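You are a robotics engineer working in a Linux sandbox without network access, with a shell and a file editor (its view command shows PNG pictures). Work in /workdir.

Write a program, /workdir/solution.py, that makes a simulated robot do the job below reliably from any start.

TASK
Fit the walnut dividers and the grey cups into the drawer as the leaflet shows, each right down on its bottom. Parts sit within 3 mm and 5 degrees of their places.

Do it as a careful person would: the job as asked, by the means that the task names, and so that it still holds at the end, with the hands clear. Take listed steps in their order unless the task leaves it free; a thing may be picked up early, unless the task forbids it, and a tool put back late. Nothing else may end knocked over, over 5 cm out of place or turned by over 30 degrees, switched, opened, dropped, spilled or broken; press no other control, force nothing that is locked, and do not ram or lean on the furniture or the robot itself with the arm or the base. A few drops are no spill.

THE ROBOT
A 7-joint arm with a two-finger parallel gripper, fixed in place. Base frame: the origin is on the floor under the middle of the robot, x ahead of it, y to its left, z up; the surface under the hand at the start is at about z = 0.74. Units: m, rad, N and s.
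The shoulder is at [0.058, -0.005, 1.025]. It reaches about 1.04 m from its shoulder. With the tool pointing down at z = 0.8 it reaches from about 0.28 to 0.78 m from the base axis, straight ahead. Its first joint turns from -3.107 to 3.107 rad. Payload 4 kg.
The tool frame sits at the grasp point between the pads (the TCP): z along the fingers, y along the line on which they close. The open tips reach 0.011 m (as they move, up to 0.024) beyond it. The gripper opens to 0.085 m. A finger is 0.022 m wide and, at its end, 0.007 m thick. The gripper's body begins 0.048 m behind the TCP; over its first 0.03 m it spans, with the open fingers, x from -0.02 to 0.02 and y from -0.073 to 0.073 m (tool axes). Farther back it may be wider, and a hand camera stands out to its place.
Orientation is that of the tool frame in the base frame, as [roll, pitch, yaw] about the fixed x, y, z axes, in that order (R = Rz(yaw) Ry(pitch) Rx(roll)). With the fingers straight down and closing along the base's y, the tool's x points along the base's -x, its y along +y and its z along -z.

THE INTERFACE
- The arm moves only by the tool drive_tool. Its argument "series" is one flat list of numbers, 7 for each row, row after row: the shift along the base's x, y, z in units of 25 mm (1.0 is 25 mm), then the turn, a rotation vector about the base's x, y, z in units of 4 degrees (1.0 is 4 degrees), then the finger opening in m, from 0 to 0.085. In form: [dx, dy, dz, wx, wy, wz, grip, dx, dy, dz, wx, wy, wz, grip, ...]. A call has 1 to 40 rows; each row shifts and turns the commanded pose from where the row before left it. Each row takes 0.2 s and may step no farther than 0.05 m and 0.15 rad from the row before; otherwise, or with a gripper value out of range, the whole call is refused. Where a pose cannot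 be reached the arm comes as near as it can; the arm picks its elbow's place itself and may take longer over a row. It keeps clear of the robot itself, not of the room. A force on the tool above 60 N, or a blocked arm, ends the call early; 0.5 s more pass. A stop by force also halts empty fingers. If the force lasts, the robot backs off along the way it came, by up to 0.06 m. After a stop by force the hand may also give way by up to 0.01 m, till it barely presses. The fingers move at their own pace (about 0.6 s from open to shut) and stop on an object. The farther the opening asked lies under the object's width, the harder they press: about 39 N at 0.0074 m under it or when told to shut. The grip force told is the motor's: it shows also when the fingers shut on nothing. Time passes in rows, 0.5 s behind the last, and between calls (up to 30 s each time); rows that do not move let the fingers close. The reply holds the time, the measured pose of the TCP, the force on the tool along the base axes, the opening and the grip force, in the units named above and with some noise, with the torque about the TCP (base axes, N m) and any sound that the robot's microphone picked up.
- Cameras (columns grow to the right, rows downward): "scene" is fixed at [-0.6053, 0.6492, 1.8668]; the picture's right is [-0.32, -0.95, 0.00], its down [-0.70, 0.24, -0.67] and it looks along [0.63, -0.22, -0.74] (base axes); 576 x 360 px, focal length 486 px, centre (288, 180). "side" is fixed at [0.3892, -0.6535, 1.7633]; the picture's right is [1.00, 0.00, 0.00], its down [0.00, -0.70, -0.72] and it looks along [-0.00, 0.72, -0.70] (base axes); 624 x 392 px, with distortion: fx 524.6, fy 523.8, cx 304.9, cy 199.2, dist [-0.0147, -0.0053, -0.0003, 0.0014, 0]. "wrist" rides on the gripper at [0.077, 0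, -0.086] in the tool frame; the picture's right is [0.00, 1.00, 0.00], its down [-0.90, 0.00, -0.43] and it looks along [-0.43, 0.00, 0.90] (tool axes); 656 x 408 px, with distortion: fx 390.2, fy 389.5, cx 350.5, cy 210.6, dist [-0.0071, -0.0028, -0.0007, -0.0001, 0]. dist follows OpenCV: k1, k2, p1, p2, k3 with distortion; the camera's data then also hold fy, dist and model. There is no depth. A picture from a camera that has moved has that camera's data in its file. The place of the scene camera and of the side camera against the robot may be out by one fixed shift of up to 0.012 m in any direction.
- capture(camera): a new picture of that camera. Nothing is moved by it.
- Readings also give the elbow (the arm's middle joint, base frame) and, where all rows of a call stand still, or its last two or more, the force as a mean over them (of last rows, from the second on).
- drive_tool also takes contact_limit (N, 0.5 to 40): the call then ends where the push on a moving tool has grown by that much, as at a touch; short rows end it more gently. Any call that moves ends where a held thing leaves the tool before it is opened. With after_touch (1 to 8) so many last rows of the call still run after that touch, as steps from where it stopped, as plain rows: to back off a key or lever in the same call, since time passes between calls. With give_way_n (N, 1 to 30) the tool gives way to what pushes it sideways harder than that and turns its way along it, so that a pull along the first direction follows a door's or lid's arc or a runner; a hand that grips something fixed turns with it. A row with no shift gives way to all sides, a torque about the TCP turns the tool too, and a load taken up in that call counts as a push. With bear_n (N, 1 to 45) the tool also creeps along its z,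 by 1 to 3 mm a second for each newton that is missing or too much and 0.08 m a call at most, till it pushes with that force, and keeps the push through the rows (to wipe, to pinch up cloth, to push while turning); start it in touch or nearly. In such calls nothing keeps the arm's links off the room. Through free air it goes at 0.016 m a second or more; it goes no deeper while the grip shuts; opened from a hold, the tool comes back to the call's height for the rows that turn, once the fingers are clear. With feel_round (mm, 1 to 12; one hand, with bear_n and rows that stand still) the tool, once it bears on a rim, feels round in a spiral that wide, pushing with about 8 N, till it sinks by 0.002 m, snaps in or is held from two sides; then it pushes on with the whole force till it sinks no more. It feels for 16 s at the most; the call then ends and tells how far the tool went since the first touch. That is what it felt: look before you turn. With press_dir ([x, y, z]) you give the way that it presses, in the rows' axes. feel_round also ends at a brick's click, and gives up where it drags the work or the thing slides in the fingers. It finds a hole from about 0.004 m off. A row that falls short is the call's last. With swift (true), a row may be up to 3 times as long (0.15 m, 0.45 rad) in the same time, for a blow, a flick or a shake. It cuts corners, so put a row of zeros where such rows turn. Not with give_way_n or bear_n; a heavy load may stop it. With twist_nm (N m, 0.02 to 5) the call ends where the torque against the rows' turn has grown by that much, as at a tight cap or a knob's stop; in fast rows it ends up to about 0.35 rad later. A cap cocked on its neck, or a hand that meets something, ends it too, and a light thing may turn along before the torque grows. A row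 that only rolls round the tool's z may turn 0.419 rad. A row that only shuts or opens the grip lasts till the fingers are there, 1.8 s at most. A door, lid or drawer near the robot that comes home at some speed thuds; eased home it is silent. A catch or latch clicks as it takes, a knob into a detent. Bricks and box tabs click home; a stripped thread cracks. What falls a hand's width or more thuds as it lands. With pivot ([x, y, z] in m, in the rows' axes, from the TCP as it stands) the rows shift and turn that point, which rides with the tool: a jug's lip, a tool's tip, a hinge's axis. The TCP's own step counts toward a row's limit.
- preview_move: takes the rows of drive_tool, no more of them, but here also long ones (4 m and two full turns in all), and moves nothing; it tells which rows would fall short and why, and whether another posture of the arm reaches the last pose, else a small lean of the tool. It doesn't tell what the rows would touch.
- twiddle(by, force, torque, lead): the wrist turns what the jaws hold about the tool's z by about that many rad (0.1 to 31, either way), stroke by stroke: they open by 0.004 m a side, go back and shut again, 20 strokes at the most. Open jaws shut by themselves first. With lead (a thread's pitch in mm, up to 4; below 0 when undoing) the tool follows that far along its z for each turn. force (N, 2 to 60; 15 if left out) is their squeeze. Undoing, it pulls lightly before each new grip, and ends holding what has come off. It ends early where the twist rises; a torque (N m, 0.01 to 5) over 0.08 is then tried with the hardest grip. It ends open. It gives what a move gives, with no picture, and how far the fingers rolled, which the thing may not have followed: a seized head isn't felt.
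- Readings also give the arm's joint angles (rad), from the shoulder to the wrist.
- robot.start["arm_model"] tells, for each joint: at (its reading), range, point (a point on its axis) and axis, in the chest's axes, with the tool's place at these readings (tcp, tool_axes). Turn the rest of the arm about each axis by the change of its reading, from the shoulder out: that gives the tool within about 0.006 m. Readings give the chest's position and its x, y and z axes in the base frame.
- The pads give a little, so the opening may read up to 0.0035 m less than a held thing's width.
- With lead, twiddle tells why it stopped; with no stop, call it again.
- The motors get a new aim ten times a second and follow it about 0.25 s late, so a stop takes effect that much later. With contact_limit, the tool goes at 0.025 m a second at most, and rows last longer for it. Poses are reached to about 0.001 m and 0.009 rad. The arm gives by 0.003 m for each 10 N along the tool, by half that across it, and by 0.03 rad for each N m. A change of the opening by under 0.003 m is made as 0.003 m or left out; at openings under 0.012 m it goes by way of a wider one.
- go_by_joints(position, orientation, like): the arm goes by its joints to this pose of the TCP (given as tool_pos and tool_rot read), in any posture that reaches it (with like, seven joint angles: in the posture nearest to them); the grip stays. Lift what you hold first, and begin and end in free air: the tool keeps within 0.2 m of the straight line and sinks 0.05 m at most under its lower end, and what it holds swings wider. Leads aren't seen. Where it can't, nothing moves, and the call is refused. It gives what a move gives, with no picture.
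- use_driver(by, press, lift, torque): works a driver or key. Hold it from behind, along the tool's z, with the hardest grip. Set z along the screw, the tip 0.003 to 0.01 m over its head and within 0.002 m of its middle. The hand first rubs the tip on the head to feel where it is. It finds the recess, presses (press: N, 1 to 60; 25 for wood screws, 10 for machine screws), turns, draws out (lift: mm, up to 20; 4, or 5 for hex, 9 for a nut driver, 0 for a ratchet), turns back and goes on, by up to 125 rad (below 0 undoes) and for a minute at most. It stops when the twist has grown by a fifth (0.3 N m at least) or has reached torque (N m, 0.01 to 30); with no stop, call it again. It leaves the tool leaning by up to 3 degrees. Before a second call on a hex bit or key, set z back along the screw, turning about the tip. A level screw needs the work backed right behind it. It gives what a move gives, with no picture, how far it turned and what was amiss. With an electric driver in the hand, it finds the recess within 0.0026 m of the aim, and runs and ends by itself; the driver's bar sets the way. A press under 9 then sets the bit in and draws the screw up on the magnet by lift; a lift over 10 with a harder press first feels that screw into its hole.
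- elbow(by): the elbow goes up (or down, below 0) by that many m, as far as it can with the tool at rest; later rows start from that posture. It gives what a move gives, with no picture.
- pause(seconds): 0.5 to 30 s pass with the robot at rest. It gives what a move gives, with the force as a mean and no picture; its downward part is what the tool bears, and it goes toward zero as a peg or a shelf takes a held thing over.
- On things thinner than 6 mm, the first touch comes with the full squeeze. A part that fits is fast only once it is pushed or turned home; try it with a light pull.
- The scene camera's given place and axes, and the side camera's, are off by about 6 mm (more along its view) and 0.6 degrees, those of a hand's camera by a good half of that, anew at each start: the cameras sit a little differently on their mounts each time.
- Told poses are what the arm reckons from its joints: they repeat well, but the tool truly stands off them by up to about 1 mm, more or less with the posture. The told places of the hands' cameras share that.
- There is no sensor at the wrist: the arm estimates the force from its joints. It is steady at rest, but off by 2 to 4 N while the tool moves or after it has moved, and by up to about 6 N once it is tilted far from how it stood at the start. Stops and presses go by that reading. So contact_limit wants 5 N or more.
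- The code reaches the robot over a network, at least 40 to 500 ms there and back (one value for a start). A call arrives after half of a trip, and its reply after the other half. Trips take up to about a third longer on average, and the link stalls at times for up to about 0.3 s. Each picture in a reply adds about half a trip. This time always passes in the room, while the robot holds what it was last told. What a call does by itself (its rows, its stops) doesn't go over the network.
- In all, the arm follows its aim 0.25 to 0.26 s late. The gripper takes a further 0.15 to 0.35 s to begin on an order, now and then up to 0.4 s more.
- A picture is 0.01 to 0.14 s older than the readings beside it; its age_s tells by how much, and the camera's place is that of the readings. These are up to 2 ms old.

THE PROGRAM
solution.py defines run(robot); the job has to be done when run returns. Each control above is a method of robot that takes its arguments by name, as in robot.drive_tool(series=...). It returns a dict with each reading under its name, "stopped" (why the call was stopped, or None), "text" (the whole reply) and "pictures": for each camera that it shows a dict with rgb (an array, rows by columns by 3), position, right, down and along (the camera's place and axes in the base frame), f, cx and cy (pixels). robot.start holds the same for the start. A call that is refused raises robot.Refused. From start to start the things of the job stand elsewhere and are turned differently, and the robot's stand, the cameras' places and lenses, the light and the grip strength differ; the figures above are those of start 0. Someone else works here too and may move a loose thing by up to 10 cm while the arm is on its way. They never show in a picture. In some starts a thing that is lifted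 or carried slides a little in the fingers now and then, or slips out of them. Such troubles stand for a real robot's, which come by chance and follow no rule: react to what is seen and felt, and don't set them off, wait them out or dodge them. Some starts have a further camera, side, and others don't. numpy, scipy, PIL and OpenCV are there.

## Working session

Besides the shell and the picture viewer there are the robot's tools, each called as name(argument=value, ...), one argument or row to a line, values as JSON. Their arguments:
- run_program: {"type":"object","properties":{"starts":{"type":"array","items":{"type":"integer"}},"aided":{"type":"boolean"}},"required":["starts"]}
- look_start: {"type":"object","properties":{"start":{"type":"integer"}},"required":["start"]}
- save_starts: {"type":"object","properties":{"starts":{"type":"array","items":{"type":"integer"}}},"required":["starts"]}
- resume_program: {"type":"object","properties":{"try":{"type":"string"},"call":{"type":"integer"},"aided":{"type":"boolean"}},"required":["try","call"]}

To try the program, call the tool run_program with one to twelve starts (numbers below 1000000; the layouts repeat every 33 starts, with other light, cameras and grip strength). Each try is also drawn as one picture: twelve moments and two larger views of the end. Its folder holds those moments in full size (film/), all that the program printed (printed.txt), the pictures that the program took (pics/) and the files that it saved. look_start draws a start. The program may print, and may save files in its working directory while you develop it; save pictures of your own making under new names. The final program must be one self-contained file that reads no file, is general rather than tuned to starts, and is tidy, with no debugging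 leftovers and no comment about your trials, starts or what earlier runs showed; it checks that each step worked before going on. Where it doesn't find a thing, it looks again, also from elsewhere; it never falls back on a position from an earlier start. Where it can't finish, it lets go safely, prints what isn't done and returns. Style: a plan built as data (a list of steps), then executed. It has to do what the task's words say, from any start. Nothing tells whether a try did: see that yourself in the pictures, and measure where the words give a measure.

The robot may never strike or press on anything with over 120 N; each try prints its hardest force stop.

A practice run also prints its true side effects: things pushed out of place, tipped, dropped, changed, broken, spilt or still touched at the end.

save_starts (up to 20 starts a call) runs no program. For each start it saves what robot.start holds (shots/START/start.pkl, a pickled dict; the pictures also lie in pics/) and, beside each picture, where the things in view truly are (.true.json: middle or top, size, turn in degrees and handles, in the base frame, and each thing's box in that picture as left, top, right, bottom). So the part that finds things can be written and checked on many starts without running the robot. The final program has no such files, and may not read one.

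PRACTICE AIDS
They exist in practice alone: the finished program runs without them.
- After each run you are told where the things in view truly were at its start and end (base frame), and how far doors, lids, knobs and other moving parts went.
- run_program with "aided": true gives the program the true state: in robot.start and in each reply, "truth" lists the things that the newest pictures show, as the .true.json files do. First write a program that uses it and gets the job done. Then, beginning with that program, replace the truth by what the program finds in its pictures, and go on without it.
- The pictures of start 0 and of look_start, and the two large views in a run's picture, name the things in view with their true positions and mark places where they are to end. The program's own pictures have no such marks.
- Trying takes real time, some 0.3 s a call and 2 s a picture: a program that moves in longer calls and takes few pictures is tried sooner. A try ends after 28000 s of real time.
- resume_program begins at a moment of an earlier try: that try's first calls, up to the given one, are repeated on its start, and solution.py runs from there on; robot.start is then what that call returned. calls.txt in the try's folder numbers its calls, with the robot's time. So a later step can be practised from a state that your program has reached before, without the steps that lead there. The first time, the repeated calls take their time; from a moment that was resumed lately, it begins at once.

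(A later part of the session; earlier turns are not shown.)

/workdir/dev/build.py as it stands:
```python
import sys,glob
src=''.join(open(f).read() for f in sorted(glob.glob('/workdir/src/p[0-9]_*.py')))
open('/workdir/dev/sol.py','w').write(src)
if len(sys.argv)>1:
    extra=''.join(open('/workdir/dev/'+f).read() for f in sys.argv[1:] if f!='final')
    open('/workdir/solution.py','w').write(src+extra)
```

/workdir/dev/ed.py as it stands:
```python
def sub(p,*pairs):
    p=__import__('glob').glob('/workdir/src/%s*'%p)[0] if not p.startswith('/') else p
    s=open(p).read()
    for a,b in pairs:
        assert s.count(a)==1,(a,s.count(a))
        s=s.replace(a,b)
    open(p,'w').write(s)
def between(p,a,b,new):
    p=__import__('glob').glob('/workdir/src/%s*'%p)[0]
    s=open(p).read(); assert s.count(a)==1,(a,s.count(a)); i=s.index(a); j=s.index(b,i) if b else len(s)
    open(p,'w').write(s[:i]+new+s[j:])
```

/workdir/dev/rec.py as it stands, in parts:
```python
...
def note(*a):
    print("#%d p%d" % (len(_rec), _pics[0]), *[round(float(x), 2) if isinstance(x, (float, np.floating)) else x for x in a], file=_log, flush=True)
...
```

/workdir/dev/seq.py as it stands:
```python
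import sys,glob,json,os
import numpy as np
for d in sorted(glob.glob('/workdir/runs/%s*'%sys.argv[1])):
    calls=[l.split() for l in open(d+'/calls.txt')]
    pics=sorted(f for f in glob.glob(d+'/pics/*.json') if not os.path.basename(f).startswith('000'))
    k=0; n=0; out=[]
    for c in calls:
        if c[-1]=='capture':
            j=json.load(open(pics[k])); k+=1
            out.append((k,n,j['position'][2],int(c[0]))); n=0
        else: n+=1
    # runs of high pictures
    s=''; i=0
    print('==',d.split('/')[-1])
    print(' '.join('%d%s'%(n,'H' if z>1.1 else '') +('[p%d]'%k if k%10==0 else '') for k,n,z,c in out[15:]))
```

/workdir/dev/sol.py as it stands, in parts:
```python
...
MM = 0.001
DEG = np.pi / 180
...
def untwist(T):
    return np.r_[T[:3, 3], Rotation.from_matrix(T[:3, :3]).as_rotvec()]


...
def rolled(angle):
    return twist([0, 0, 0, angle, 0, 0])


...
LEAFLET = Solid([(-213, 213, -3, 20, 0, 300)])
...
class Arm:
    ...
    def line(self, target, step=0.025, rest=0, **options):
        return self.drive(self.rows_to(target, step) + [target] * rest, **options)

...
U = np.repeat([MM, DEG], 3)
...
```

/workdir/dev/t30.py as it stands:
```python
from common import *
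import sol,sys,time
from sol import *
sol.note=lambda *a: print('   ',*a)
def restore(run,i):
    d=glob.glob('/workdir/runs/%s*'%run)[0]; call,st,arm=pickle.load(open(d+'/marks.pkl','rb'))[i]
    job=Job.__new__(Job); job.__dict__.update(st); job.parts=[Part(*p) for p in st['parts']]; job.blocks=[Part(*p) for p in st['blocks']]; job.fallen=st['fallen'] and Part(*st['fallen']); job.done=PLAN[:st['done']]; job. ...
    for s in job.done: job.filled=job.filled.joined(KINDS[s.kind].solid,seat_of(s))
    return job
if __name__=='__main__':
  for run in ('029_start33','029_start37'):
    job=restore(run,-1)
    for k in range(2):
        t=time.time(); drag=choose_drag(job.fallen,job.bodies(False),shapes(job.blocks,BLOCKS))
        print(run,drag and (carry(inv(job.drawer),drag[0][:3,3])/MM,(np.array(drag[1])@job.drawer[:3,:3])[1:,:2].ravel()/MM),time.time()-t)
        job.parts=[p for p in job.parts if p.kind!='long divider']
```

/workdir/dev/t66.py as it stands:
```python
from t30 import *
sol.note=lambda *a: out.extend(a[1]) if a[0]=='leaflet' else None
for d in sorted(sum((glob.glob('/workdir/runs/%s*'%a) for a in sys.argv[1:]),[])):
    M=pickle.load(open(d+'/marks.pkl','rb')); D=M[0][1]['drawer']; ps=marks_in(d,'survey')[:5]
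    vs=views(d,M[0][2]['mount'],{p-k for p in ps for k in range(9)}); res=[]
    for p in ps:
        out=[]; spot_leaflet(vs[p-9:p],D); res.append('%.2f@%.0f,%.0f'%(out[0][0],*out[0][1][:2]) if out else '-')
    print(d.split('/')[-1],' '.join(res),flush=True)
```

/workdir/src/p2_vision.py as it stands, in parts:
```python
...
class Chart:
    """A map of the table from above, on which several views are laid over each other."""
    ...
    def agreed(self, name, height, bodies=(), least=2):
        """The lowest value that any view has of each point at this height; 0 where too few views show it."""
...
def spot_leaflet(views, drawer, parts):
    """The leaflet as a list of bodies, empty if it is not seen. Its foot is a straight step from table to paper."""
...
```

View /workdir/v/lf2.png

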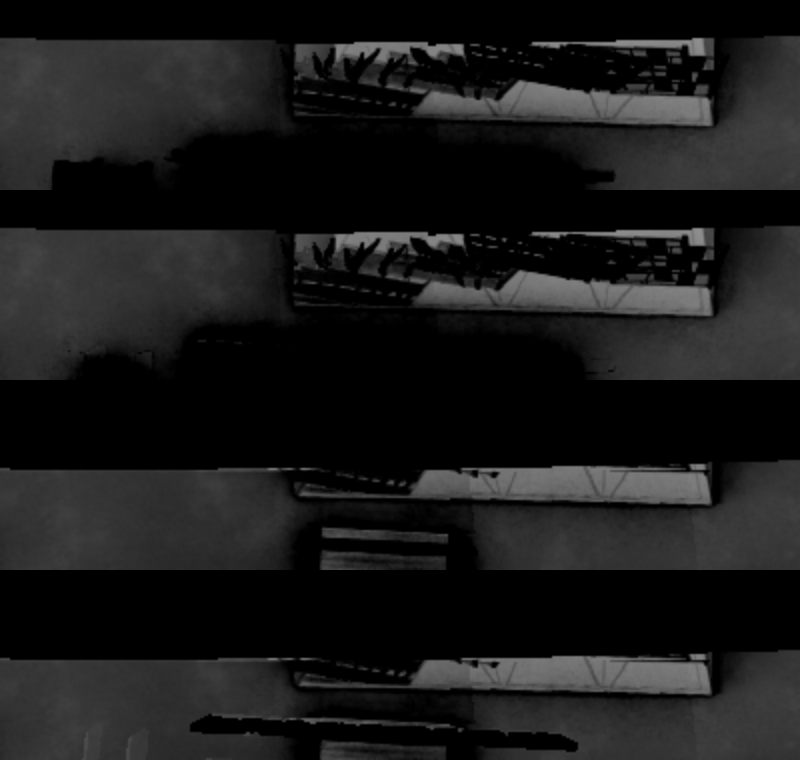

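```bash
cd /workdir/dev; cp ../src_045/*.py ../src/; python3 - <<'E'
from ed import *
between('p2','def spot_leaflet(','def in_work_area','''def spot_leaflet(views, drawer):
    """The leaflet as a list of bodies, empty if it is not seen. Its foot is the nearest long step to paper."""
    chart = Chart(views, drawer, (-0.4, 0.4), (0.2, 0.39), 2 * MM)
    foot = [(1, [(-210, 210, 0, 6)]), (-1, [(-210, 210, -6, 0)])]
    peaks = chart.peaks([(chart.agreed("paper", 0, least=1), foot)], np.arange(-12, 12.1, 0.5) * DEG, 0.1, 0.03)
    lines = [(score, (inv(drawer) @ T)[1, 3], T) for score, T in peaks]
    lines = sorted((line for line in lines if line[1] > 0.25), key=lambda line: line[1] / 2 - line[0])
    note("leaflet", [(score, untwist(inv(drawer) @ T)[[0, 1, 5]] / U[[0, 1, 5]]) for score, _, T in lines[:1]])
    return [(LEAFLET, T @ rolled(-28 * DEG)) for _, _, T in lines[:1]]


''')
E
python3 build.py; time python3 t66.py 038 039 041
```

```text
038_start156 0.21@-34,326
038_start157 0.21@-88,284
038_start158 0.22@-104,288
038_start159 0.23@-122,304 -
038_start160 0.20@64,304
038_start161 0.21@14,298 0.11@214,282 0.21@10,298
038_start162 0.19@-76,298
038_start163 0.12@138,290 0.22@80,286 0.23@82,286 0.22@82,286 -
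038_start164 0.30@-56,312
038_start165 0.21@116,318
038_start166 0.16@102,268 0.23@108,268
038_start167 0.23@-62,312 -
039_start201 0.24@126,316
039_start204 0.19@28,294
039_start207 0.16@-38,298 -
039_start210 0.15@-20,296
039_start213 0.25@78,324 -
039_start216 0.24@-6,310
039_start219 0.15@-18,304
039_start222 0.23@-28,326
039_start225 0.27@-122,304
039_start228 0.18@-66,296
039_start229 0.14@82,290
039_start230 0.29@-58,312
041_start335 0.25@-32,300
041_start347 0.19@-84,290
041_start432 0.24@126,316
041_start435 0.20@22,296
041_start438 0.17@-28,300
041_start441 0.14@-20,296
041_start444 0.25@74,324
041_start447 0.23@-8,310
041_start450 0.15@-16,304
041_start453 0.24@-32,326 -
real	0m22.231s
user	0m21.132s
sys	0m0.474s
```

```bash
cd /workdir/dev; python3 strip.py /workdir/solution.py; cp /workdir/solution.py clean_046.py; cp -r ../src ../src_046; python3 -m py_compile /workdir/solution.py && grep -n "note\|mark(\|true_part\|open(" /workdir/solution.py
```

```text
used once: []
lines 1726 longest 120 over 125: 0
```

run_program(
  starts=[600,601,602,603,604,605,606,607,608,609,610,611],
)

```text
start 600: the program ran to its end; ended at 574 s after 306 calls; force stops 0; side effects: none; picture: runs/046_start600/film.png
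truly, at the start (base frame, m): long divider middle [0.537, 0.374, 0.77], turned -51.0 degrees; long divider middle [0.568, 0.399, 0.77], turned -51.0 degrees; notched crossbar middle [0.112, 0.54, 0.77], turned -34.0 degrees; notched crossbar middle [0.147, 0.517, 0.77], turned -34.0 degrees; short divider middle [0.51, 0.096, 0.77], turned -12.0 degrees; short divider middle [0.554, 0.087, 0.77], turned -12.0 degrees; short divider middle [0.598, 0.078, 0.77], turned -12.0 degrees; short divider middle [0.62, 0.186, 0.77], turned -50.0 degrees; short divider middle [0.649, 0.152, 0.77], turned -50.0 degrees; short divider middle [0.678, 0.117, 0.77], turned -50.0 degrees; square cup middle [-0.039, 0.524, 0.769], turned -139.0 degrees; square cup middle [-0.03, 0.645, 0.769], turned 178.0 degrees; square cup middle [0.077, 0.771, 0.769], turned 109.0 degrees; narrow slotted block middle [0.13, 0.528, 0.751], turned -34.0 degrees; grooved drawer middle [0.332, 0.326, 0.786], turned -45.0 degrees
truly, at the end (base frame, m): long divider middle [0.349, 0.357, 0.771], turned -45.0 degrees; long divider middle [0.301, 0.308, 0.771], turned -45.0 degrees; notched crossbar middle [0.372, 0.285, 0.771], turned -45.0 degrees; notched crossbar middle [0.418, 0.239, 0.771], turned -45.0 degrees; short divider middle [0.325, 0.332, 0.771], turned -45.0 degrees; short divider middle [0.374, 0.381, 0.771], turned -45.0 degrees; short divider middle [0.281, 0.475, 0.771], turned -45.0 degrees; short divider middle [0.232, 0.425, 0.771], turned -45.0 degrees; short divider middle [0.23, 0.33, 0.771], turned -45.0 degrees; short divider middle [0.327, 0.428, 0.771], turned -45.0 degrees; square cup middle [0.348, 0.214, 0.778], turned 134.0 degrees; square cup middle [0.445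, 0.311, 0.778], turned 135.0 degrees; square cup middle [0.442, 0.216, 0.778], turned -45.0 degrees; grooved drawer middle [0.332, 0.326, 0.786], turned -45.0 degrees; wide slotted block middle [0.553, 0.087, 0.751], turned -12.0 degrees; long slotted block middle [0.552, 0.386, 0.751], turned 39.0 degrees

start 601: the program ran to its end; ended at 649 s after 337 calls; force stops 0; side effects: none; picture: runs/046_start601/film.png
truly, at the start (base frame, m): long divider middle [0.641, -0.159, 0.77], turned -91.0 degrees; long divider middle [0.681, -0.16, 0.77], turned -91.0 degrees; notched crossbar middle [0.564, 0.181, 0.77], turned -105.0 degrees; notched crossbar middle [0.553, 0.141, 0.77], turned -105.0 degrees; short divider middle [0.376, -0.423, 0.77], turned -76.0 degrees; short divider middle [0.387, -0.466, 0.77], turned -76.0 degrees; short divider middle [0.398, -0.51, 0.77], turned -76.0 degrees; short divider middle [0.661, -0.461, 0.77], turned -116.0 degrees; short divider middle [0.642, -0.501, 0.77], turned -116.0 degrees; short divider middle [0.623, -0.542, 0.77], turned -116.0 degrees; square cup middle [0.372, 0.19, 0.769], turned 117.0 degrees; square cup middle [0.45, 0.29, 0.769], turned 104.0 degrees; square cup middle [0.685, 0.299, 0.769], turned 89.0 degrees; grooved drawer middle [0.465, -0.155, 0.786], turned -90.0 degrees; wide slotted block middle [0.387, -0.466, 0.751], turned -76.0 degrees; wide slotted block middle [0.642, -0.501, 0.751], turned -116.0 degrees
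truly, at the end (base frame, m): long divider middle [0.499, -0.145, 0.771], turned -90.0 degrees; long divider middle [0.431, -0.145, 0.771], turned -90.0 degrees; notched crossbar middle [0.465, -0.211, 0.771], turned -90.0 degrees; notched crossbar middle [0.465, -0.277, 0.771], turned -90.0 degrees; short divider middle [0.396, -0.079, 0.771], turned -90.0 degrees; short divider middle [0.465, -0.145, 0.771], turned -90.0 degrees; short divider middle [0.465, -0.013, 0.771], turned -90.0 degrees; short divider middle [0.534, -0.145, 0.771], turned -90.0 degrees; short divider middle [0.535, -0.079, 0.771], turned -90.0 degrees; short divider middle [0.534, -0.013, 0.771], turned -90.0 degrees; square cup middle [0.396, -0.244, 0.778], turned 90.0 degrees; square cup middle [0.534, -0.244, 0.778], turned 89.0 degrees; square cup middle [0.466, -0.31, 0.778], turned 0.0 degrees; grooved drawer middle [0.465, -0.155, 0.786], turned -90.0 degrees; wide slotted block middle [0.387, -0.465, 0.751], turned -75.0 degrees; long slotted block middle [0.661, -0.159, 0.751], turned -1.0 degrees

start 602: the program ran to its end; ended at 696 s after 334 calls; force stops 0; side effects: none; picture: runs/046_start602/film.png
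truly, at the start (base frame, m): long divider middle [0.636, -0.163, 0.77], turned -94.0 degrees; long divider middle [0.675, -0.165, 0.77], turned -94.0 degrees; notched crossbar middle [0.585, 0.171, 0.77], turned -63.0 degrees; notched crossbar middle [0.605, 0.134, 0.77], turned -63.0 degrees; short divider middle [0.472, -0.424, 0.77], turned -94.0 degrees; short divider middle [0.469, -0.468, 0.77], turned -94.0 degrees; short divider middle [0.466, -0.513, 0.77], turned -94.0 degrees; short divider middle [0.628, -0.42, 0.77], turned -113.0 degrees; short divider middle [0.61, -0.461, 0.77], turned -113.0 degrees; short divider middle [0.592, -0.502, 0.77], turned -113.0 degrees; square cup middle [0.397, 0.259, 0.769], turned -31.0 degrees; square cup middle [0.501, 0.316, 0.769], turned 84.0 degrees; square cup middle [0.622, 0.383, 0.769], turned 0.0 degrees; narrow slotted block middle [0.595, 0.153, 0.751], turned -63.0 degrees
truly, at the end (base frame, m): long divider middle [0.499, -0.145, 0.771], turned -90.0 degrees; long divider middle [0.43, -0.145, 0.771], turned -90.0 degrees; notched crossbar middle [0.465, -0.277, 0.771], turned -90.0 degrees; notched crossbar middle [0.465, -0.211, 0.771], turned -90.0 degrees; short divider middle [0.465, -0.145, 0.771], turned -90.0 degrees; short divider middle [0.465, -0.014, 0.771], turned -90.0 degrees; short divider middle [0.534, -0.08, 0.771], turned -90.0 degrees; short divider middle [0.396, -0.079, 0.771], turned -90.0 degrees; short divider middle [0.534, -0.146, 0.771], turned -90.0 degrees; short divider middle [0.534, -0.013, 0.771], turned -90.0 degrees; square cup middle [0.395, -0.244, 0.778], turned -90.0 degrees; square cup middle [0.533, -0.244, 0.778], turned 90.0 degrees; square cup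 middle [0.465, -0.31, 0.778], turned -90.0 degrees; grooved drawer middle [0.465, -0.155, 0.786], turned -90.0 degrees; wide slotted block middle [0.469, -0.468, 0.751], turned -94.0 degrees; wide slotted block middle [0.61, -0.461, 0.751], turned -113.0 degrees

start 603: the program ran to its end; ended at 610 s after 317 calls; force stops 0; side effects: none; picture: runs/046_start603/film.png
truly, at the start (base frame, m): long divider middle [0.597, -0.076, 0.77], turned -102.0 degrees; long divider middle [0.636, -0.084, 0.77], turned -102.0 degrees; notched crossbar middle [0.569, 0.224, 0.77], turned -106.0 degrees; notched crossbar middle [0.558, 0.184, 0.77], turned -106.0 degrees; short divider middle [0.339, -0.413, 0.77], turned -68.0 degrees; short divider middle [0.356, -0.454, 0.77], turned -68.0 degrees; short divider middle [0.373, -0.496, 0.77], turned -68.0 degrees; short divider middle [0.472, -0.442, 0.77], turned -81.0 degrees; short divider middle [0.479, -0.486, 0.77], turned -81.0 degrees; short divider middle [0.486, -0.531, 0.77], turned -81.0 degrees; square cup middle [0.37, 0.21, 0.769], turned 171.0 degrees; square cup middle [0.322, 0.327, 0.769], turned 121.0 degrees; square cup middle [0.653, 0.345, 0.769], turned -105.0 degrees; grooved drawer middle [0.415, -0.105, 0.786], turned -90.0 degrees; long slotted block middle [0.617, -0.08, 0.751], turned -12.0 degrees; wide slotted block middle [0.479, -0.486, 0.751], turned -81.0 degrees
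truly, at the end (base frame, m): long divider middle [0.45, -0.095, 0.771], turned -90.0 degrees; long divider middle [0.381, -0.095, 0.771], turned -90.0 degrees; notched crossbar middle [0.415, -0.161, 0.771], turned -90.0 degrees; notched crossbar middle [0.415, -0.227, 0.771], turned -90.0 degrees; short divider middle [0.415, -0.095, 0.771], turned -90.0 degrees; short divider middle [0.415, 0.037, 0.771], turned -90.0 degrees; short divider middle [0.484, -0.03, 0.771], turned -90.0 degrees; short divider middle [0.346, -0.029, 0.771], turned -90.0 degrees; short divider middle [0.484, -0.095, 0.771], turned -90.0 degrees; short divider middle [0.485, 0.037, 0.771], turned -90.0 degrees; square cup middle [0.485, -0.193, 0.778], turned 180.0 degrees; square cup middle [0.345, -0.195, 0.778], turned 88.0 degrees; square cup middle [0.416, -0.26, 0.778], turned -178.0 degrees; grooved drawer middle [0.415, -0.105, 0.786], turned -90.0 degrees; wide slotted block middle [0.356, -0.455, 0.751], turned -67.0 degrees; wide slotted block middle [0.479, -0.485, 0.751], turned -80.0 degrees

start 604: the program ran to its end; ended at 607 s after 302 calls; force stops 0; side effects: none; picture: runs/046_start604/film.png
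truly, at the start (base frame, m): long divider middle [0.706, -0.015, 0.77], turned -102.0 degrees; long divider middle [0.745, -0.023, 0.77], turned -102.0 degrees; notched crossbar middle [0.629, 0.379, 0.77], turned -73.0 degrees; notched crossbar middle [0.641, 0.338, 0.77], turned -73.0 degrees; short divider middle [0.491, -0.245, 0.77], turned -102.0 degrees; short divider middle [0.481, -0.289, 0.77], turned -102.0 degrees; short divider middle [0.472, -0.333, 0.77], turned -102.0 degrees; short divider middle [0.609, -0.249, 0.77], turned -99.0 degrees; short divider middle [0.602, -0.294, 0.77], turned -99.0 degrees; short divider middle [0.595, -0.338, 0.77], turned -99.0 degrees; square cup middle [0.441, 0.479, 0.769], turned -3.0 degrees; square cup middle [0.525, 0.592, 0.769], turned 164.0 degrees; square cup middle [0.713, 0.571, 0.769], turned 169.0 degrees; grooved drawer middle [0.515, 0.045, 0.786], turned -90.0 degrees; long slotted block middle [0.726, -0.019, 0.751], turned -12.0 degrees; narrow slotted block middle [0.635, 0.358, 0.751], turned -73.0 degrees
truly, at the end (base frame, m): long divider middle [0.55, 0.055, 0.771], turned -90.0 degrees; long divider middle [0.481, 0.055, 0.771], turned -90.0 degrees; notched crossbar middle [0.515, -0.011, 0.771], turned -90.0 degrees; notched crossbar middle [0.515, -0.077, 0.771], turned -90.0 degrees; short divider middle [0.515, 0.055, 0.771], turned -90.0 degrees; short divider middle [0.515, 0.187, 0.771], turned -90.0 degrees; short divider middle [0.447, 0.121, 0.771], turned -90.0 degrees; short divider middle [0.585, 0.055, 0.771], turned -90.0 degrees; short divider middle [0.584, 0.121, 0.771], turned -90.0 degrees; short divider middle [0.585, 0.187, 0.771], turned -90.0 degrees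; square cup middle [0.446, -0.043, 0.778], turned -89.0 degrees; square cup middle [0.585, -0.044, 0.778], turned 91.0 degrees; square cup middle [0.515, -0.11, 0.778], turned 1.0 degrees; grooved drawer middle [0.515, 0.045, 0.786], turned -90.0 degrees; wide slotted block middle [0.482, -0.289, 0.751], turned -102.0 degrees; wide slotted block middle [0.602, -0.293, 0.751], turned -99.0 degrees

start 605: the program ran to its end; ended at 1014 s after 514 calls; force stops 0; side effects: none; picture: runs/046_start605/film.png
truly, at the start (base frame, m): long divider middle [0.637, 0.126, 0.77], turned -81.0 degrees; long divider middle [0.677, 0.132, 0.77], turned -81.0 degrees; notched crossbar middle [0.56, 0.453, 0.77], turned -81.0 degrees; notched crossbar middle [0.566, 0.412, 0.77], turned -81.0 degrees; short divider middle [0.347, -0.129, 0.77], turned -93.0 degrees; short divider middle [0.345, -0.174, 0.77], turned -93.0 degrees; short divider middle [0.342, -0.219, 0.77], turned -93.0 degrees; short divider middle [0.585, -0.137, 0.77], turned -60.0 degrees; short divider middle [0.608, -0.176, 0.77], turned -60.0 degrees; short divider middle [0.63, -0.216, 0.77], turned -60.0 degrees; square cup middle [0.366, 0.564, 0.769], turned -64.0 degrees; square cup middle [0.499, 0.548, 0.769], turned -87.0 degrees; square cup middle [0.518, 0.668, 0.769], turned -158.0 degrees; grooved drawer middle [0.465, 0.145, 0.786], turned -90.0 degrees; long slotted block middle [0.657, 0.129, 0.751], turned 9.0 degrees; narrow slotted block middle [0.563, 0.433, 0.751], turned -81.0 degrees
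truly, at the end (base frame, m): long divider middle [0.499, 0.155, 0.771], turned -90.0 degrees; long divider middle [0.431, 0.155, 0.771], turned -90.0 degrees; notched crossbar middle [0.465, 0.089, 0.771], turned -90.0 degrees; notched crossbar middle [0.465, 0.023, 0.771], turned -90.0 degrees; short divider middle [0.465, 0.155, 0.771], turned -90.0 degrees; short divider middle [0.465, 0.287, 0.771], turned -90.0 degrees; short divider middle [0.397, 0.221, 0.771], turned -90.0 degrees; short divider middle [0.535, 0.155, 0.771], turned -90.0 degrees; short divider middle [0.534, 0.221, 0.771], turned -90.0 degrees; short divider middle [0.534, 0.287, 0.771], turned 90.0 degrees; square cup middle [0.397, 0.057, 0.778], turned -90.0 degrees; square cup middle [0.535, 0.056, 0.778], turned -179.0 degrees; square cup middle [0.466, -0.009, 0.778], turned 90.0 degrees; grooved drawer middle [0.465, 0.145, 0.786], turned -90.0 degrees; wide slotted block middle [0.345, -0.171, 0.751], turned -91.0 degrees; wide slotted block middle [0.608, -0.176, 0.751], turned -60.0 degrees

start 606: the program ran to its end; ended at 654 s after 332 calls; force stops 0; side effects: none; picture: runs/046_start606/film.png
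truly, at the start (base frame, m): long divider middle [0.599, 0.074, 0.77], turned -101.0 degrees; long divider middle [0.638, 0.067, 0.77], turned -101.0 degrees; notched crossbar middle [0.494, 0.34, 0.77], turned -96.0 degrees; notched crossbar middle [0.49, 0.298, 0.77], turned -96.0 degrees; short divider middle [0.416, -0.224, 0.77], turned -88.0 degrees; short divider middle [0.417, -0.269, 0.77], turned -88.0 degrees; short divider middle [0.419, -0.313, 0.77], turned -88.0 degrees; short divider middle [0.507, -0.256, 0.77], turned -56.0 degrees; short divider middle [0.532, -0.293, 0.77], turned -56.0 degrees; short divider middle [0.557, -0.33, 0.77], turned -56.0 degrees; square cup middle [0.336, 0.398, 0.769], turned -172.0 degrees; square cup middle [0.62, 0.544, 0.769], turned 0.0 degrees; square cup middle [0.457, 0.428, 0.769], turned -144.0 degrees; grooved drawer middle [0.415, 0.045, 0.786], turned -90.0 degrees; wide slotted block middle [0.417, -0.269, 0.751], turned -88.0 degrees; wide slotted block middle [0.532, -0.293, 0.751], turned -56.0 degrees
truly, at the end (base frame, m): long divider middle [0.449, 0.055, 0.771], turned -90.0 degrees; long divider middle [0.38, 0.055, 0.771], turned -90.0 degrees; notched crossbar middle [0.415, -0.011, 0.771], turned -90.0 degrees; notched crossbar middle [0.414, -0.077, 0.771], turned -90.0 degrees; short divider middle [0.415, 0.055, 0.771], turned -90.0 degrees; short divider middle [0.415, 0.187, 0.771], turned -90.0 degrees; short divider middle [0.346, 0.121, 0.771], turned -90.0 degrees; short divider middle [0.484, 0.055, 0.771], turned -90.0 degrees; short divider middle [0.484, 0.121, 0.771], turned -90.0 degrees; short divider middle [0.485, 0.187, 0.771], turned -90.0 degrees; square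 cup middle [0.485, -0.044, 0.778], turned 180.0 degrees; square cup middle [0.416, -0.11, 0.778], turned -90.0 degrees; square cup middle [0.347, -0.044, 0.778], turned 179.0 degrees; grooved drawer middle [0.415, 0.045, 0.786], turned -90.0 degrees; wide slotted block middle [0.417, -0.268, 0.751], turned -88.0 degrees; wide slotted block middle [0.531, -0.293, 0.751], turned -56.0 degrees

start 607: the program ran to its end; ended at 631 s after 343 calls; force stops 0; side effects: none; picture: runs/046_start607/film.png
truly, at the start (base frame, m): long divider middle [0.371, 0.515, 0.77], turned -45.0 degrees; long divider middle [0.399, 0.544, 0.77], turned -45.0 degrees; notched crossbar middle [0.066, 0.635, 0.77], turned -61.0 degrees; notched crossbar middle [0.086, 0.599, 0.77], turned -61.0 degrees; short divider middle [0.459, 0.121, 0.77], turned -8.0 degrees; short divider middle [0.503, 0.114, 0.77], turned -8.0 degrees; short divider middle [0.548, 0.108, 0.77], turned -8.0 degrees; short divider middle [0.588, 0.363, 0.77], turned -44.0 degrees; short divider middle [0.621, 0.332, 0.77], turned -44.0 degrees; short divider middle [0.653, 0.3, 0.77], turned -44.0 degrees; square cup middle [-0.043, 0.522, 0.769], turned 134.0 degrees; square cup middle [-0.116, 0.663, 0.769], turned -166.0 degrees; square cup middle [-0.003, 0.688, 0.769], turned 96.0 degrees; grooved drawer middle [0.261, 0.396, 0.786], turned -45.0 degrees; narrow slotted block middle [0.076, 0.617, 0.751], turned -61.0 degrees; long slotted block middle [0.385, 0.529, 0.751], turned 45.0 degrees
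truly, at the end (base frame, m): long divider middle [0.279, 0.428, 0.771], turned -45.0 degrees; long divider middle [0.23, 0.379, 0.771], turned -45.0 degrees; notched crossbar middle [0.301, 0.357, 0.771], turned -45.0 degrees; notched crossbar middle [0.348, 0.31, 0.771], turned -45.0 degrees; short divider middle [0.255, 0.403, 0.771], turned -45.0 degrees; short divider middle [0.161, 0.497, 0.771], turned -45.0 degrees; short divider middle [0.303, 0.452, 0.771], turned -45.0 degrees; short divider middle [0.159, 0.401, 0.771], turned -45.0 degrees; short divider middle [0.256, 0.499, 0.771], turned -45.0 degrees; short divider middle [0.21, 0.546, 0.771], turned -45.0 degrees; square cup middle [0.276, 0.284, 0.778], turned 45.0 degrees; square cup middle [0.372, 0.382, 0.778], turned 134.0 degrees; square cup middle [0.372, 0.285, 0.778], turned -46.0 degrees; grooved drawer middle [0.261, 0.396, 0.786], turned -45.0 degrees; wide slotted block middle [0.502, 0.115, 0.751], turned -8.0 degrees; long slotted block middle [0.385, 0.529, 0.751], turned 45.0 degrees

start 608: the program ran to its end; ended at 644 s after 313 calls; force stops 0; side effects: none; picture: runs/046_start608/film.png
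truly, at the start (base frame, m): long divider middle [0.468, 0.451, 0.77], turned -39.0 degrees; long divider middle [0.493, 0.482, 0.77], turned -39.0 degrees; notched crossbar middle [0.107, 0.609, 0.77], turned -45.0 degrees; notched crossbar middle [0.136, 0.579, 0.77], turned -45.0 degrees; short divider middle [0.492, 0.138, 0.77], turned -72.0 degrees; short divider middle [0.506, 0.095, 0.77], turned -72.0 degrees; short divider middle [0.521, 0.052, 0.77], turned -72.0 degrees; short divider middle [0.577, 0.235, 0.77], turned -51.0 degrees; short divider middle [0.605, 0.2, 0.77], turned -51.0 degrees; short divider middle [0.633, 0.165, 0.77], turned -51.0 degrees; square cup middle [0.005, 0.626, 0.769], turned 142.0 degrees; square cup middle [-0.111, 0.63, 0.769], turned -121.0 degrees; square cup middle [0.143, 0.772, 0.769], turned -177.0 degrees; wide slotted block middle [0.506, 0.095, 0.751], turned -72.0 degrees; wide slotted block middle [0.605, 0.2, 0.751], turned -51.0 degrees; grooved drawer middle [0.296, 0.361, 0.786], turned -45.0 degrees
truly, at the end (base frame, m): long divider middle [0.314, 0.392, 0.771], turned -45.0 degrees; long divider middle [0.266, 0.344, 0.771], turned -45.0 degrees; notched crossbar middle [0.337, 0.321, 0.771], turned -45.0 degrees; notched crossbar middle [0.383, 0.274, 0.771], turned -45.0 degrees; short divider middle [0.29, 0.368, 0.771], turned -45.0 degrees; short divider middle [0.197, 0.461, 0.771], turned -45.0 degrees; short divider middle [0.195, 0.366, 0.771], turned -45.0 degrees; short divider middle [0.338, 0.417, 0.771], turned -45.0 degrees; short divider middle [0.292, 0.463, 0.771], turned -45.0 degrees; short divider middle [0.245, 0.51, 0.771], turned -45.0 degrees; square cup middle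 [0.31, 0.25, 0.778], turned 135.0 degrees; square cup middle [0.41, 0.346, 0.778], turned 135.0 degrees; square cup middle [0.407, 0.252, 0.778], turned 46.0 degrees; grooved drawer middle [0.297, 0.361, 0.786], turned -45.0 degrees; wide slotted block middle [0.507, 0.095, 0.751], turned -72.0 degrees; wide slotted block middle [0.605, 0.2, 0.751], turned -53.0 degrees

start 609: the program ran to its end; ended at 743 s after 335 calls; force stops 0; side effects: none; picture: runs/046_start609/film.png
truly, at the start (base frame, m): long divider middle [0.559, -0.366, 0.77], turned -143.0 degrees; long divider middle [0.583, -0.398, 0.77], turned -143.0 degrees; notched crossbar middle [0.69, -0.07, 0.77], turned -120.0 degrees; notched crossbar middle [0.669, -0.106, 0.77], turned -120.0 degrees; short divider middle [0.178, -0.477, 0.77], turned -126.0 degrees; short divider middle [0.151, -0.514, 0.77], turned -126.0 degrees; short divider middle [0.125, -0.55, 0.77], turned -126.0 degrees; short divider middle [0.308, -0.574, 0.77], turned -111.0 degrees; short divider middle [0.292, -0.616, 0.77], turned -111.0 degrees; short divider middle [0.276, -0.658, 0.77], turned -111.0 degrees; square cup middle [0.607, 0.072, 0.769], turned 55.0 degrees; square cup middle [0.746, 0.05, 0.769], turned 20.0 degrees; square cup middle [0.921, -0.061, 0.769], turned 64.0 degrees; narrow slotted block middle [0.679, -0.088, 0.751], turned -120.0 degrees; grooved drawer middle [0.396, -0.261, 0.786], turned -135.0 degrees
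truly, at the end (base frame, m): long divider middle [0.428, -0.279, 0.771], turned -135.0 degrees; long divider middle [0.379, -0.23, 0.771], turned -135.0 degrees; notched crossbar middle [0.357, -0.301, 0.771], turned -135.0 degrees; notched crossbar middle [0.31, -0.348, 0.771], turned -135.0 degrees; short divider middle [0.403, -0.255, 0.771], turned -135.0 degrees; short divider middle [0.496, -0.161, 0.771], turned -135.0 degrees; short divider middle [0.401, -0.159, 0.771], turned -135.0 degrees; short divider middle [0.452, -0.304, 0.771], turned -135.0 degrees; short divider middle [0.499, -0.257, 0.771], turned -135.0 degrees; short divider middle [0.546, -0.21, 0.771], turned -135.0 degrees; square cup middle [0.285, -0.276, 0.778], turned 45.0 degrees; square cup middle [0.383, -0.374, 0.778], turned -45.0 degrees; square cup middle [0.287, -0.371, 0.778], turned -46.0 degrees; grooved drawer middle [0.396, -0.261, 0.786], turned -135.0 degrees; wide slotted block middle [0.153, -0.512, 0.751], turned -126.0 degrees; wide slotted block middle [0.292, -0.615, 0.751], turned -110.0 degrees

start 610: the program ran to its end; ended at 661 s after 307 calls; force stops 0; side effects: none; picture: runs/046_start610/film.png
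truly, at the start (base frame, m): long divider middle [0.464, 0.538, 0.77], turned -52.0 degrees; long divider middle [0.495, 0.562, 0.77], turned -52.0 degrees; notched crossbar middle [0.152, 0.69, 0.77], turned -38.0 degrees; notched crossbar middle [0.185, 0.664, 0.77], turned -38.0 degrees; short divider middle [0.513, 0.183, 0.77], turned -47.0 degrees; short divider middle [0.544, 0.15, 0.77], turned -47.0 degrees; short divider middle [0.574, 0.117, 0.77], turned -47.0 degrees; short divider middle [0.658, 0.271, 0.77], turned -67.0 degrees; short divider middle [0.676, 0.23, 0.77], turned -67.0 degrees; short divider middle [0.693, 0.188, 0.77], turned -67.0 degrees; square cup middle [-0.011, 0.813, 0.769], turned 36.0 degrees; square cup middle [0.086, 0.725, 0.769], turned -46.0 degrees; square cup middle [0.256, 0.851, 0.769], turned -172.0 degrees; grooved drawer middle [0.332, 0.396, 0.786], turned -45.0 degrees; long slotted block middle [0.48, 0.55, 0.751], turned 38.0 degrees; narrow slotted block middle [0.168, 0.677, 0.751], turned -38.0 degrees
truly, at the end (base frame, m): long divider middle [0.35, 0.428, 0.771], turned -45.0 degrees; long divider middle [0.301, 0.379, 0.771], turned -45.0 degrees; notched crossbar middle [0.372, 0.357, 0.771], turned -45.0 degrees; notched crossbar middle [0.419, 0.31, 0.771], turned -45.0 degrees; short divider middle [0.326, 0.404, 0.771], turned -45.0 degrees; short divider middle [0.232, 0.497, 0.771], turned -45.0 degrees; short divider middle [0.229, 0.401, 0.771], turned -45.0 degrees; short divider middle [0.374, 0.452, 0.771], turned -45.0 degrees; short divider middle [0.328, 0.499, 0.771], turned -45.0 degrees; short divider middle [0.281, 0.545, 0.771], turned -45.0 degrees; square cup middle [0.444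, 0.382, 0.778], turned -45.0 degrees; square cup middle [0.346, 0.285, 0.778], turned -45.0 degrees; square cup middle [0.441, 0.287, 0.778], turned 45.0 degrees; grooved drawer middle [0.332, 0.397, 0.786], turned -45.0 degrees; wide slotted block middle [0.544, 0.15, 0.751], turned -47.0 degrees; wide slotted block middle [0.676, 0.229, 0.751], turned -68.0 degrees

start 611: the program ran to its end; ended at 644 s after 310 calls; force stops 0; side effects: none; picture: runs/046_start611/film.png
truly, at the start (base frame, m): long divider middle [0.482, 0.499, 0.77], turned -55.0 degrees; long divider middle [0.515, 0.522, 0.77], turned -55.0 degrees; notched crossbar middle [0.14, 0.685, 0.77], turned -39.0 degrees; notched crossbar middle [0.172, 0.659, 0.77], turned -39.0 degrees; short divider middle [0.505, 0.166, 0.77], turned -43.0 degrees; short divider middle [0.538, 0.135, 0.77], turned -43.0 degrees; short divider middle [0.571, 0.104, 0.77], turned -43.0 degrees; short divider middle [0.59, 0.209, 0.77], turned -23.0 degrees; short divider middle [0.632, 0.191, 0.77], turned -23.0 degrees; short divider middle [0.673, 0.174, 0.77], turned -23.0 degrees; square cup middle [0.015, 0.59, 0.769], turned -34.0 degrees; square cup middle [0.03, 0.78, 0.769], turned 164.0 degrees; square cup middle [0.224, 0.831, 0.769], turned -50.0 degrees; grooved drawer middle [0.332, 0.396, 0.786], turned -45.0 degrees; narrow slotted block middle [0.156, 0.672, 0.751], turned -39.0 degrees; long slotted block middle [0.498, 0.511, 0.751], turned 35.0 degrees
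truly, at the end (base frame, m): long divider middle [0.349, 0.427, 0.771], turned -45.0 degrees; long divider middle [0.3, 0.379, 0.771], turned -45.0 degrees; notched crossbar middle [0.372, 0.356, 0.771], turned -45.0 degrees; notched crossbar middle [0.419, 0.31, 0.771], turned -45.0 degrees; short divider middle [0.325, 0.403, 0.771], turned -45.0 degrees; short divider middle [0.232, 0.496, 0.771], turned -45.0 degrees; short divider middle [0.229, 0.401, 0.771], turned -45.0 degrees; short divider middle [0.374, 0.452, 0.771], turned -45.0 degrees; short divider middle [0.327, 0.499, 0.771], turned -45.0 degrees; short divider middle [0.281, 0.545, 0.771], turned -45.0 degrees; square cup middle [0.348, 0.284, 0.778], turned -45.0 degrees; square cup middle [0.445, 0.382, 0.778], turned 136.0 degrees; square cup middle [0.441, 0.288, 0.778], turned -135.0 degrees; grooved drawer middle [0.332, 0.396, 0.786], turned -45.0 degrees; wide slotted block middle [0.538, 0.135, 0.751], turned -43.0 degrees; wide slotted block middle [0.629, 0.192, 0.751], turned -21.0 degrees
```

```bash
cd /workdir/dev; cat fin.py | head -40; python3 seq.py 046; wc -c ../runs/046*/printed.txt; ls ../runs/046_start605
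```

```text
import numpy as np
E={
334:((.415,.045,-90),".45 .055 .38 .055 .415 -.011 .415 -.077 .415 .055 .415 .187 .484 .186 .485 .121 .484 .055 .346 .121 .346 -.044 .485 -.045 .416 -.109"),
335:((.361,-.297,-135),".392 -.314 .343 -.266 .321 -.337 .275 -.384 .368 -.29 .462 -.197 .365 -.195 .417 -.339 .464 -.292 .51 -.246 .25 -.311 .347 -.41 .251 -.406"),
337:((.465,-.155,-90),".5 -.145 .431 -.145 .465 -.211 .465 -.277 .396 -.079 .465 -.145 .465 -.013 .534 -.146 .534 -.079 .534 -.013 .398 -.245 .535 -.243 .465 -.311"),
338:((.465,-.155,-90),".5 -.145 .43 -.145 .465 -.277 .465 -.211 .465 -.146 .465 -.013 .534 -.079 .396 -.079 .534 -.145 .534 -.013 .397 -.245 .534 -.244 .465 -.31"),
340:((.515,.045,-90),".55 .055 .481 .055 .515 -.011 .515 -.077 .515 .055 .515 .187 .446 .121 .585 .055 .584 .121 .585 .187 .447 -.043 .584 -.044 .515 -.109"),
341:((.465,.145,-90),".499 .155 .43 .155 .465 .089 .465 .023 .465 .155 .465 .287 .396 .221 .534 .155 .534 .221 .535 .287 .396 .055 .533 .055 .465 -.01"),
343:((.261,.396,-45),".279 .428 .23 .379 .301 .357 .348 .31 .254 .403 .161 .497 .303 .452 .159 .401 .256 .499 .21 .546 .275 .285 .372 .383 .37 .287"),
344:((.296,.361,-45),".314 .392 .265 .344 .336 .321 .383 .275 .29 .368 .196 .461 .194 .366 .339 .417 .292 .464 .245 .51 .311 .25 .408 .347 .407 .251"),
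346:((.332,.396,-45),".349 .428 .3 .379 .372 .356 .418 .31 .325 .403 .232 .497 .229 .401 .373 .452 .327 .499 .281 .546 .445 .382 .346 .284 .442 .288"),
347:((.332,.396,-45),".35 .427 .301 .378 .372 .356 .418 .309 .325 .403 .232 .496 .229 .401 .374 .452 .327 .498 .281 .546 .346 .284 .446 .382 .442 .286"),
349:((.565,.095,-90),".599 .105 .531 .105 .565 .039 .565 -.027 .565 .104 .565 .237 .495 .171 .634 .105 .634 .171 .634 .237 .496 .005 .633 .005 .564 -.059"),
350:((.415,.095,-90),".45 .105 .381 .105 .415 .039 .415 -.027 .415 .105 .415 .237 .346 .171 .485 .105 .484 .237 .484 .171 .347 .007 .484 .004 .415 -.061"),
}
P=[np.array(p,float) for p in ([(0,34.5),(0,-34.5)],[(132,0),(66,0)],[(0,0),(-132,0),(-66,-69),(0,69),(-66,69),(-132,69)],[(99,-69),(99,69),(165,0)])]
for n,((x,y,a),s) in E.items():
    a=np.radians(a);R=np.array([[np.cos(a),-np.sin(a)],[np.sin(a),np.cos(a)]])
    q=(np.array(s.split(),float).reshape(-1,2)-(x,y))@R*1000+(9.35,0); out=[]
    for g,p in zip(np.split(q,[2,4,10]),P):
        d=np.linalg.norm(g[:,None]-p,axis=2); assert sorted(d.argmin(1))==list(range(len(p))); out.append(d.min(1).max())
    print(n,np.round(out,1))
== 046_start600
1H 3 5 3 7H[p20] 1 5 3 7 3 5 5 1 7 1[p30] 5 3 1 7 5 3 7 5 3 7[p40] 5 3 1 7 5 3 1 7 5 3[p50] 1 7 5 3 1 9 5 3 1 7[p60] 5 3 1 7 5 3 1
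== 046_start601
1H 1 5 3 7H[p20] 1 9H 1H 3H 1H 1H 1H 1H 1H 1H[p30] 1H 1H 1 5 3 9 3 5 4 1[p40] 7 1 5 3 1 7 5 3 7 5[p50] 3 7 5 3 1 7 5 3 1 7[p60] 5 3 1 7 5 3 1 7 5 3[p70] 1 7 5 3 1 7 5 3 1
== 046_start602
1H 1 5 3 7H[p20] 1 5 3 9 3 5 3 1 7 1[p30] 5 3 1 7 5 3 7 5 3 7[p40] 5 3 1 7 5 3 1 7 5 3[p50] 1 7 5 3 1 7 5 3 1 7[p60] 7H 1H 1H 3H 1H 1H 1H 1H 1H 1H[p70] 1 5 3 1 7 5 3 1
== 046_start603
1H 1 5 9 7H[p20] 1 5 6 7 7 1 5 3 1 7[p30] 1 5 3 1 7 5 3 7 5 3[p40] 7 5 3 1 7 5 3 1 7 5[p50] 3 1 7 5 3 1 7 5 3 1[p60] 7 5 3 1 7 5 3 1
== 046_start604
1H 3 5 5 7H[p20] 1 5 3 7 1 5 3 1 7 1[p30] 5 3 1 7 5 3 7 5 3 7[p40] 5 3 1 7 5 3 1 7 5 3[p50] 1 7 5 3 1 7 5 3 1 7[p60] 5 3 1 7 5 3 1
== 046_start605
1H 3 5 3 7H[p20] 1 5 6 7 1 5 3 1 9 1[p30] 8H 1H 1H 1H 1H 1H 1H 1H 1H 1H[p40] 1 1 5 3 1 7 5 3 7 5[p50] 3 7 5 3 1 7 5 3 1 7[p60] 5 3 1 7 8H 1H 1H 1H 1H 1H[p70] 1H 1H 1H 1H 3H 1H 1 3 3 7H[p80] 3H 1H 1H 1H 1H 1H 1H 1H 1H 1H[p90] 1H 1 3 3 7 24 5 3 1 9[p100] 5 3 1 7 5 3 1 7 13H 1H[p110] 1H 1H 1H 1H 1H 1H 1H 1H 1 3H[p120] 1H 1H 1H 1H 1H 1H 1H 1H 1H 1[p130] 5 3 1
== 046_start606
1H 3 5 3 7H[p20] 1 5 3 7 1 5 3 1 7 1[p30] 5 3 1 7 5 3 7 5 3 7[p40] 5 3 1 7 5 3 1 7 5 3[p50] 1 7 5 3 1 7 7H 3H 1H 1H[p60] 1H 3H 1H 3H 1H 1H 1 5 3 1[p70] 7 5 3 1 7 5 3 1
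== 046_start607
1H 1 5 3 9H[p20] 1 5 3 7 3 5 5 1 7 1[p30] 5 3 1 7 5 3 7 5 3 7[p40] 5 3 1 7 5 3 1 7 5 3[p50] 1 7 5 3 1 9 5 3 1 7[p60] 5 3 1 7 8H 1H 1H 1H 1H 1H[p70] 3H 1H 1H 1H 3 5 3 1
== 046_start608
1H 3 5 3 7H[p20] 1 5 5 7 3 5 3 1 7 1[p30] 5 3 3 7 5 3 7 5 3 7[p40] 5 3 1 7 5 3 1 7 5 3[p50] 1 7 5 3 1 9 6 3 1 7[p60] 6 3 1 7 6 3 1
== 046_start609
1H 3 5 3 7H[p20] 1 5 3 7 1 5 4 1 7 1[p30] 5 4 1 2 7 5 3 7 5 3[p40] 7 5 3 1 7 5 3 1 7 5[p50] 3 1 7 5 3 1 7 5 3 1[p60] 7 7H 1H 1H 1H 1H 1H 1H 1H 1H[p70] 1H 1 5 3 1 7 5 3 1
== 046_start610
1H 3 5 5 7H[p20] 1 5 4 7 1 5 3 1 9 1[p30] 5 3 1 7 5 3 7 5 3 7[p40] 5 3 1 7 5 3 1 7 5 3[p50] 1 7 5 3 1 9 5 3 1 7[p60] 5 3 1 7 5 3 1
== 046_start611
3H 3 5 6 7H[p20] 1 5 3 7 1 5 3 1 9 1[p30] 5 4 1 7 5 3 7 5 3 7[p40] 5 3 1 7 5 3 1 7 5 3[p50] 1 7 5 3 1 9 5 3 1 7[p60] 5 3 1 7 5 3 1
0 ../runs/046_start600/printed.txt
0 ../runs/046_start601/printed.txt
0 ../runs/046_start602/printed.txt
0 ../runs/046_start603/printed.txt
0 ../runs/046_start604/printed.txt
0 ../runs/046_start605/printed.txt
0 ../runs/046_start606/printed.txt
0 ../runs/046_start607/printed.txt
0 ../runs/046_start608/printed.txt
0 ../runs/046_start609/printed.txt
0 ../runs/046_start610/printed.txt
0 ../runs/046_start611/printed.txt
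0 total
calls.txt
film
film.png
pics
printed.txt
solution.py
```

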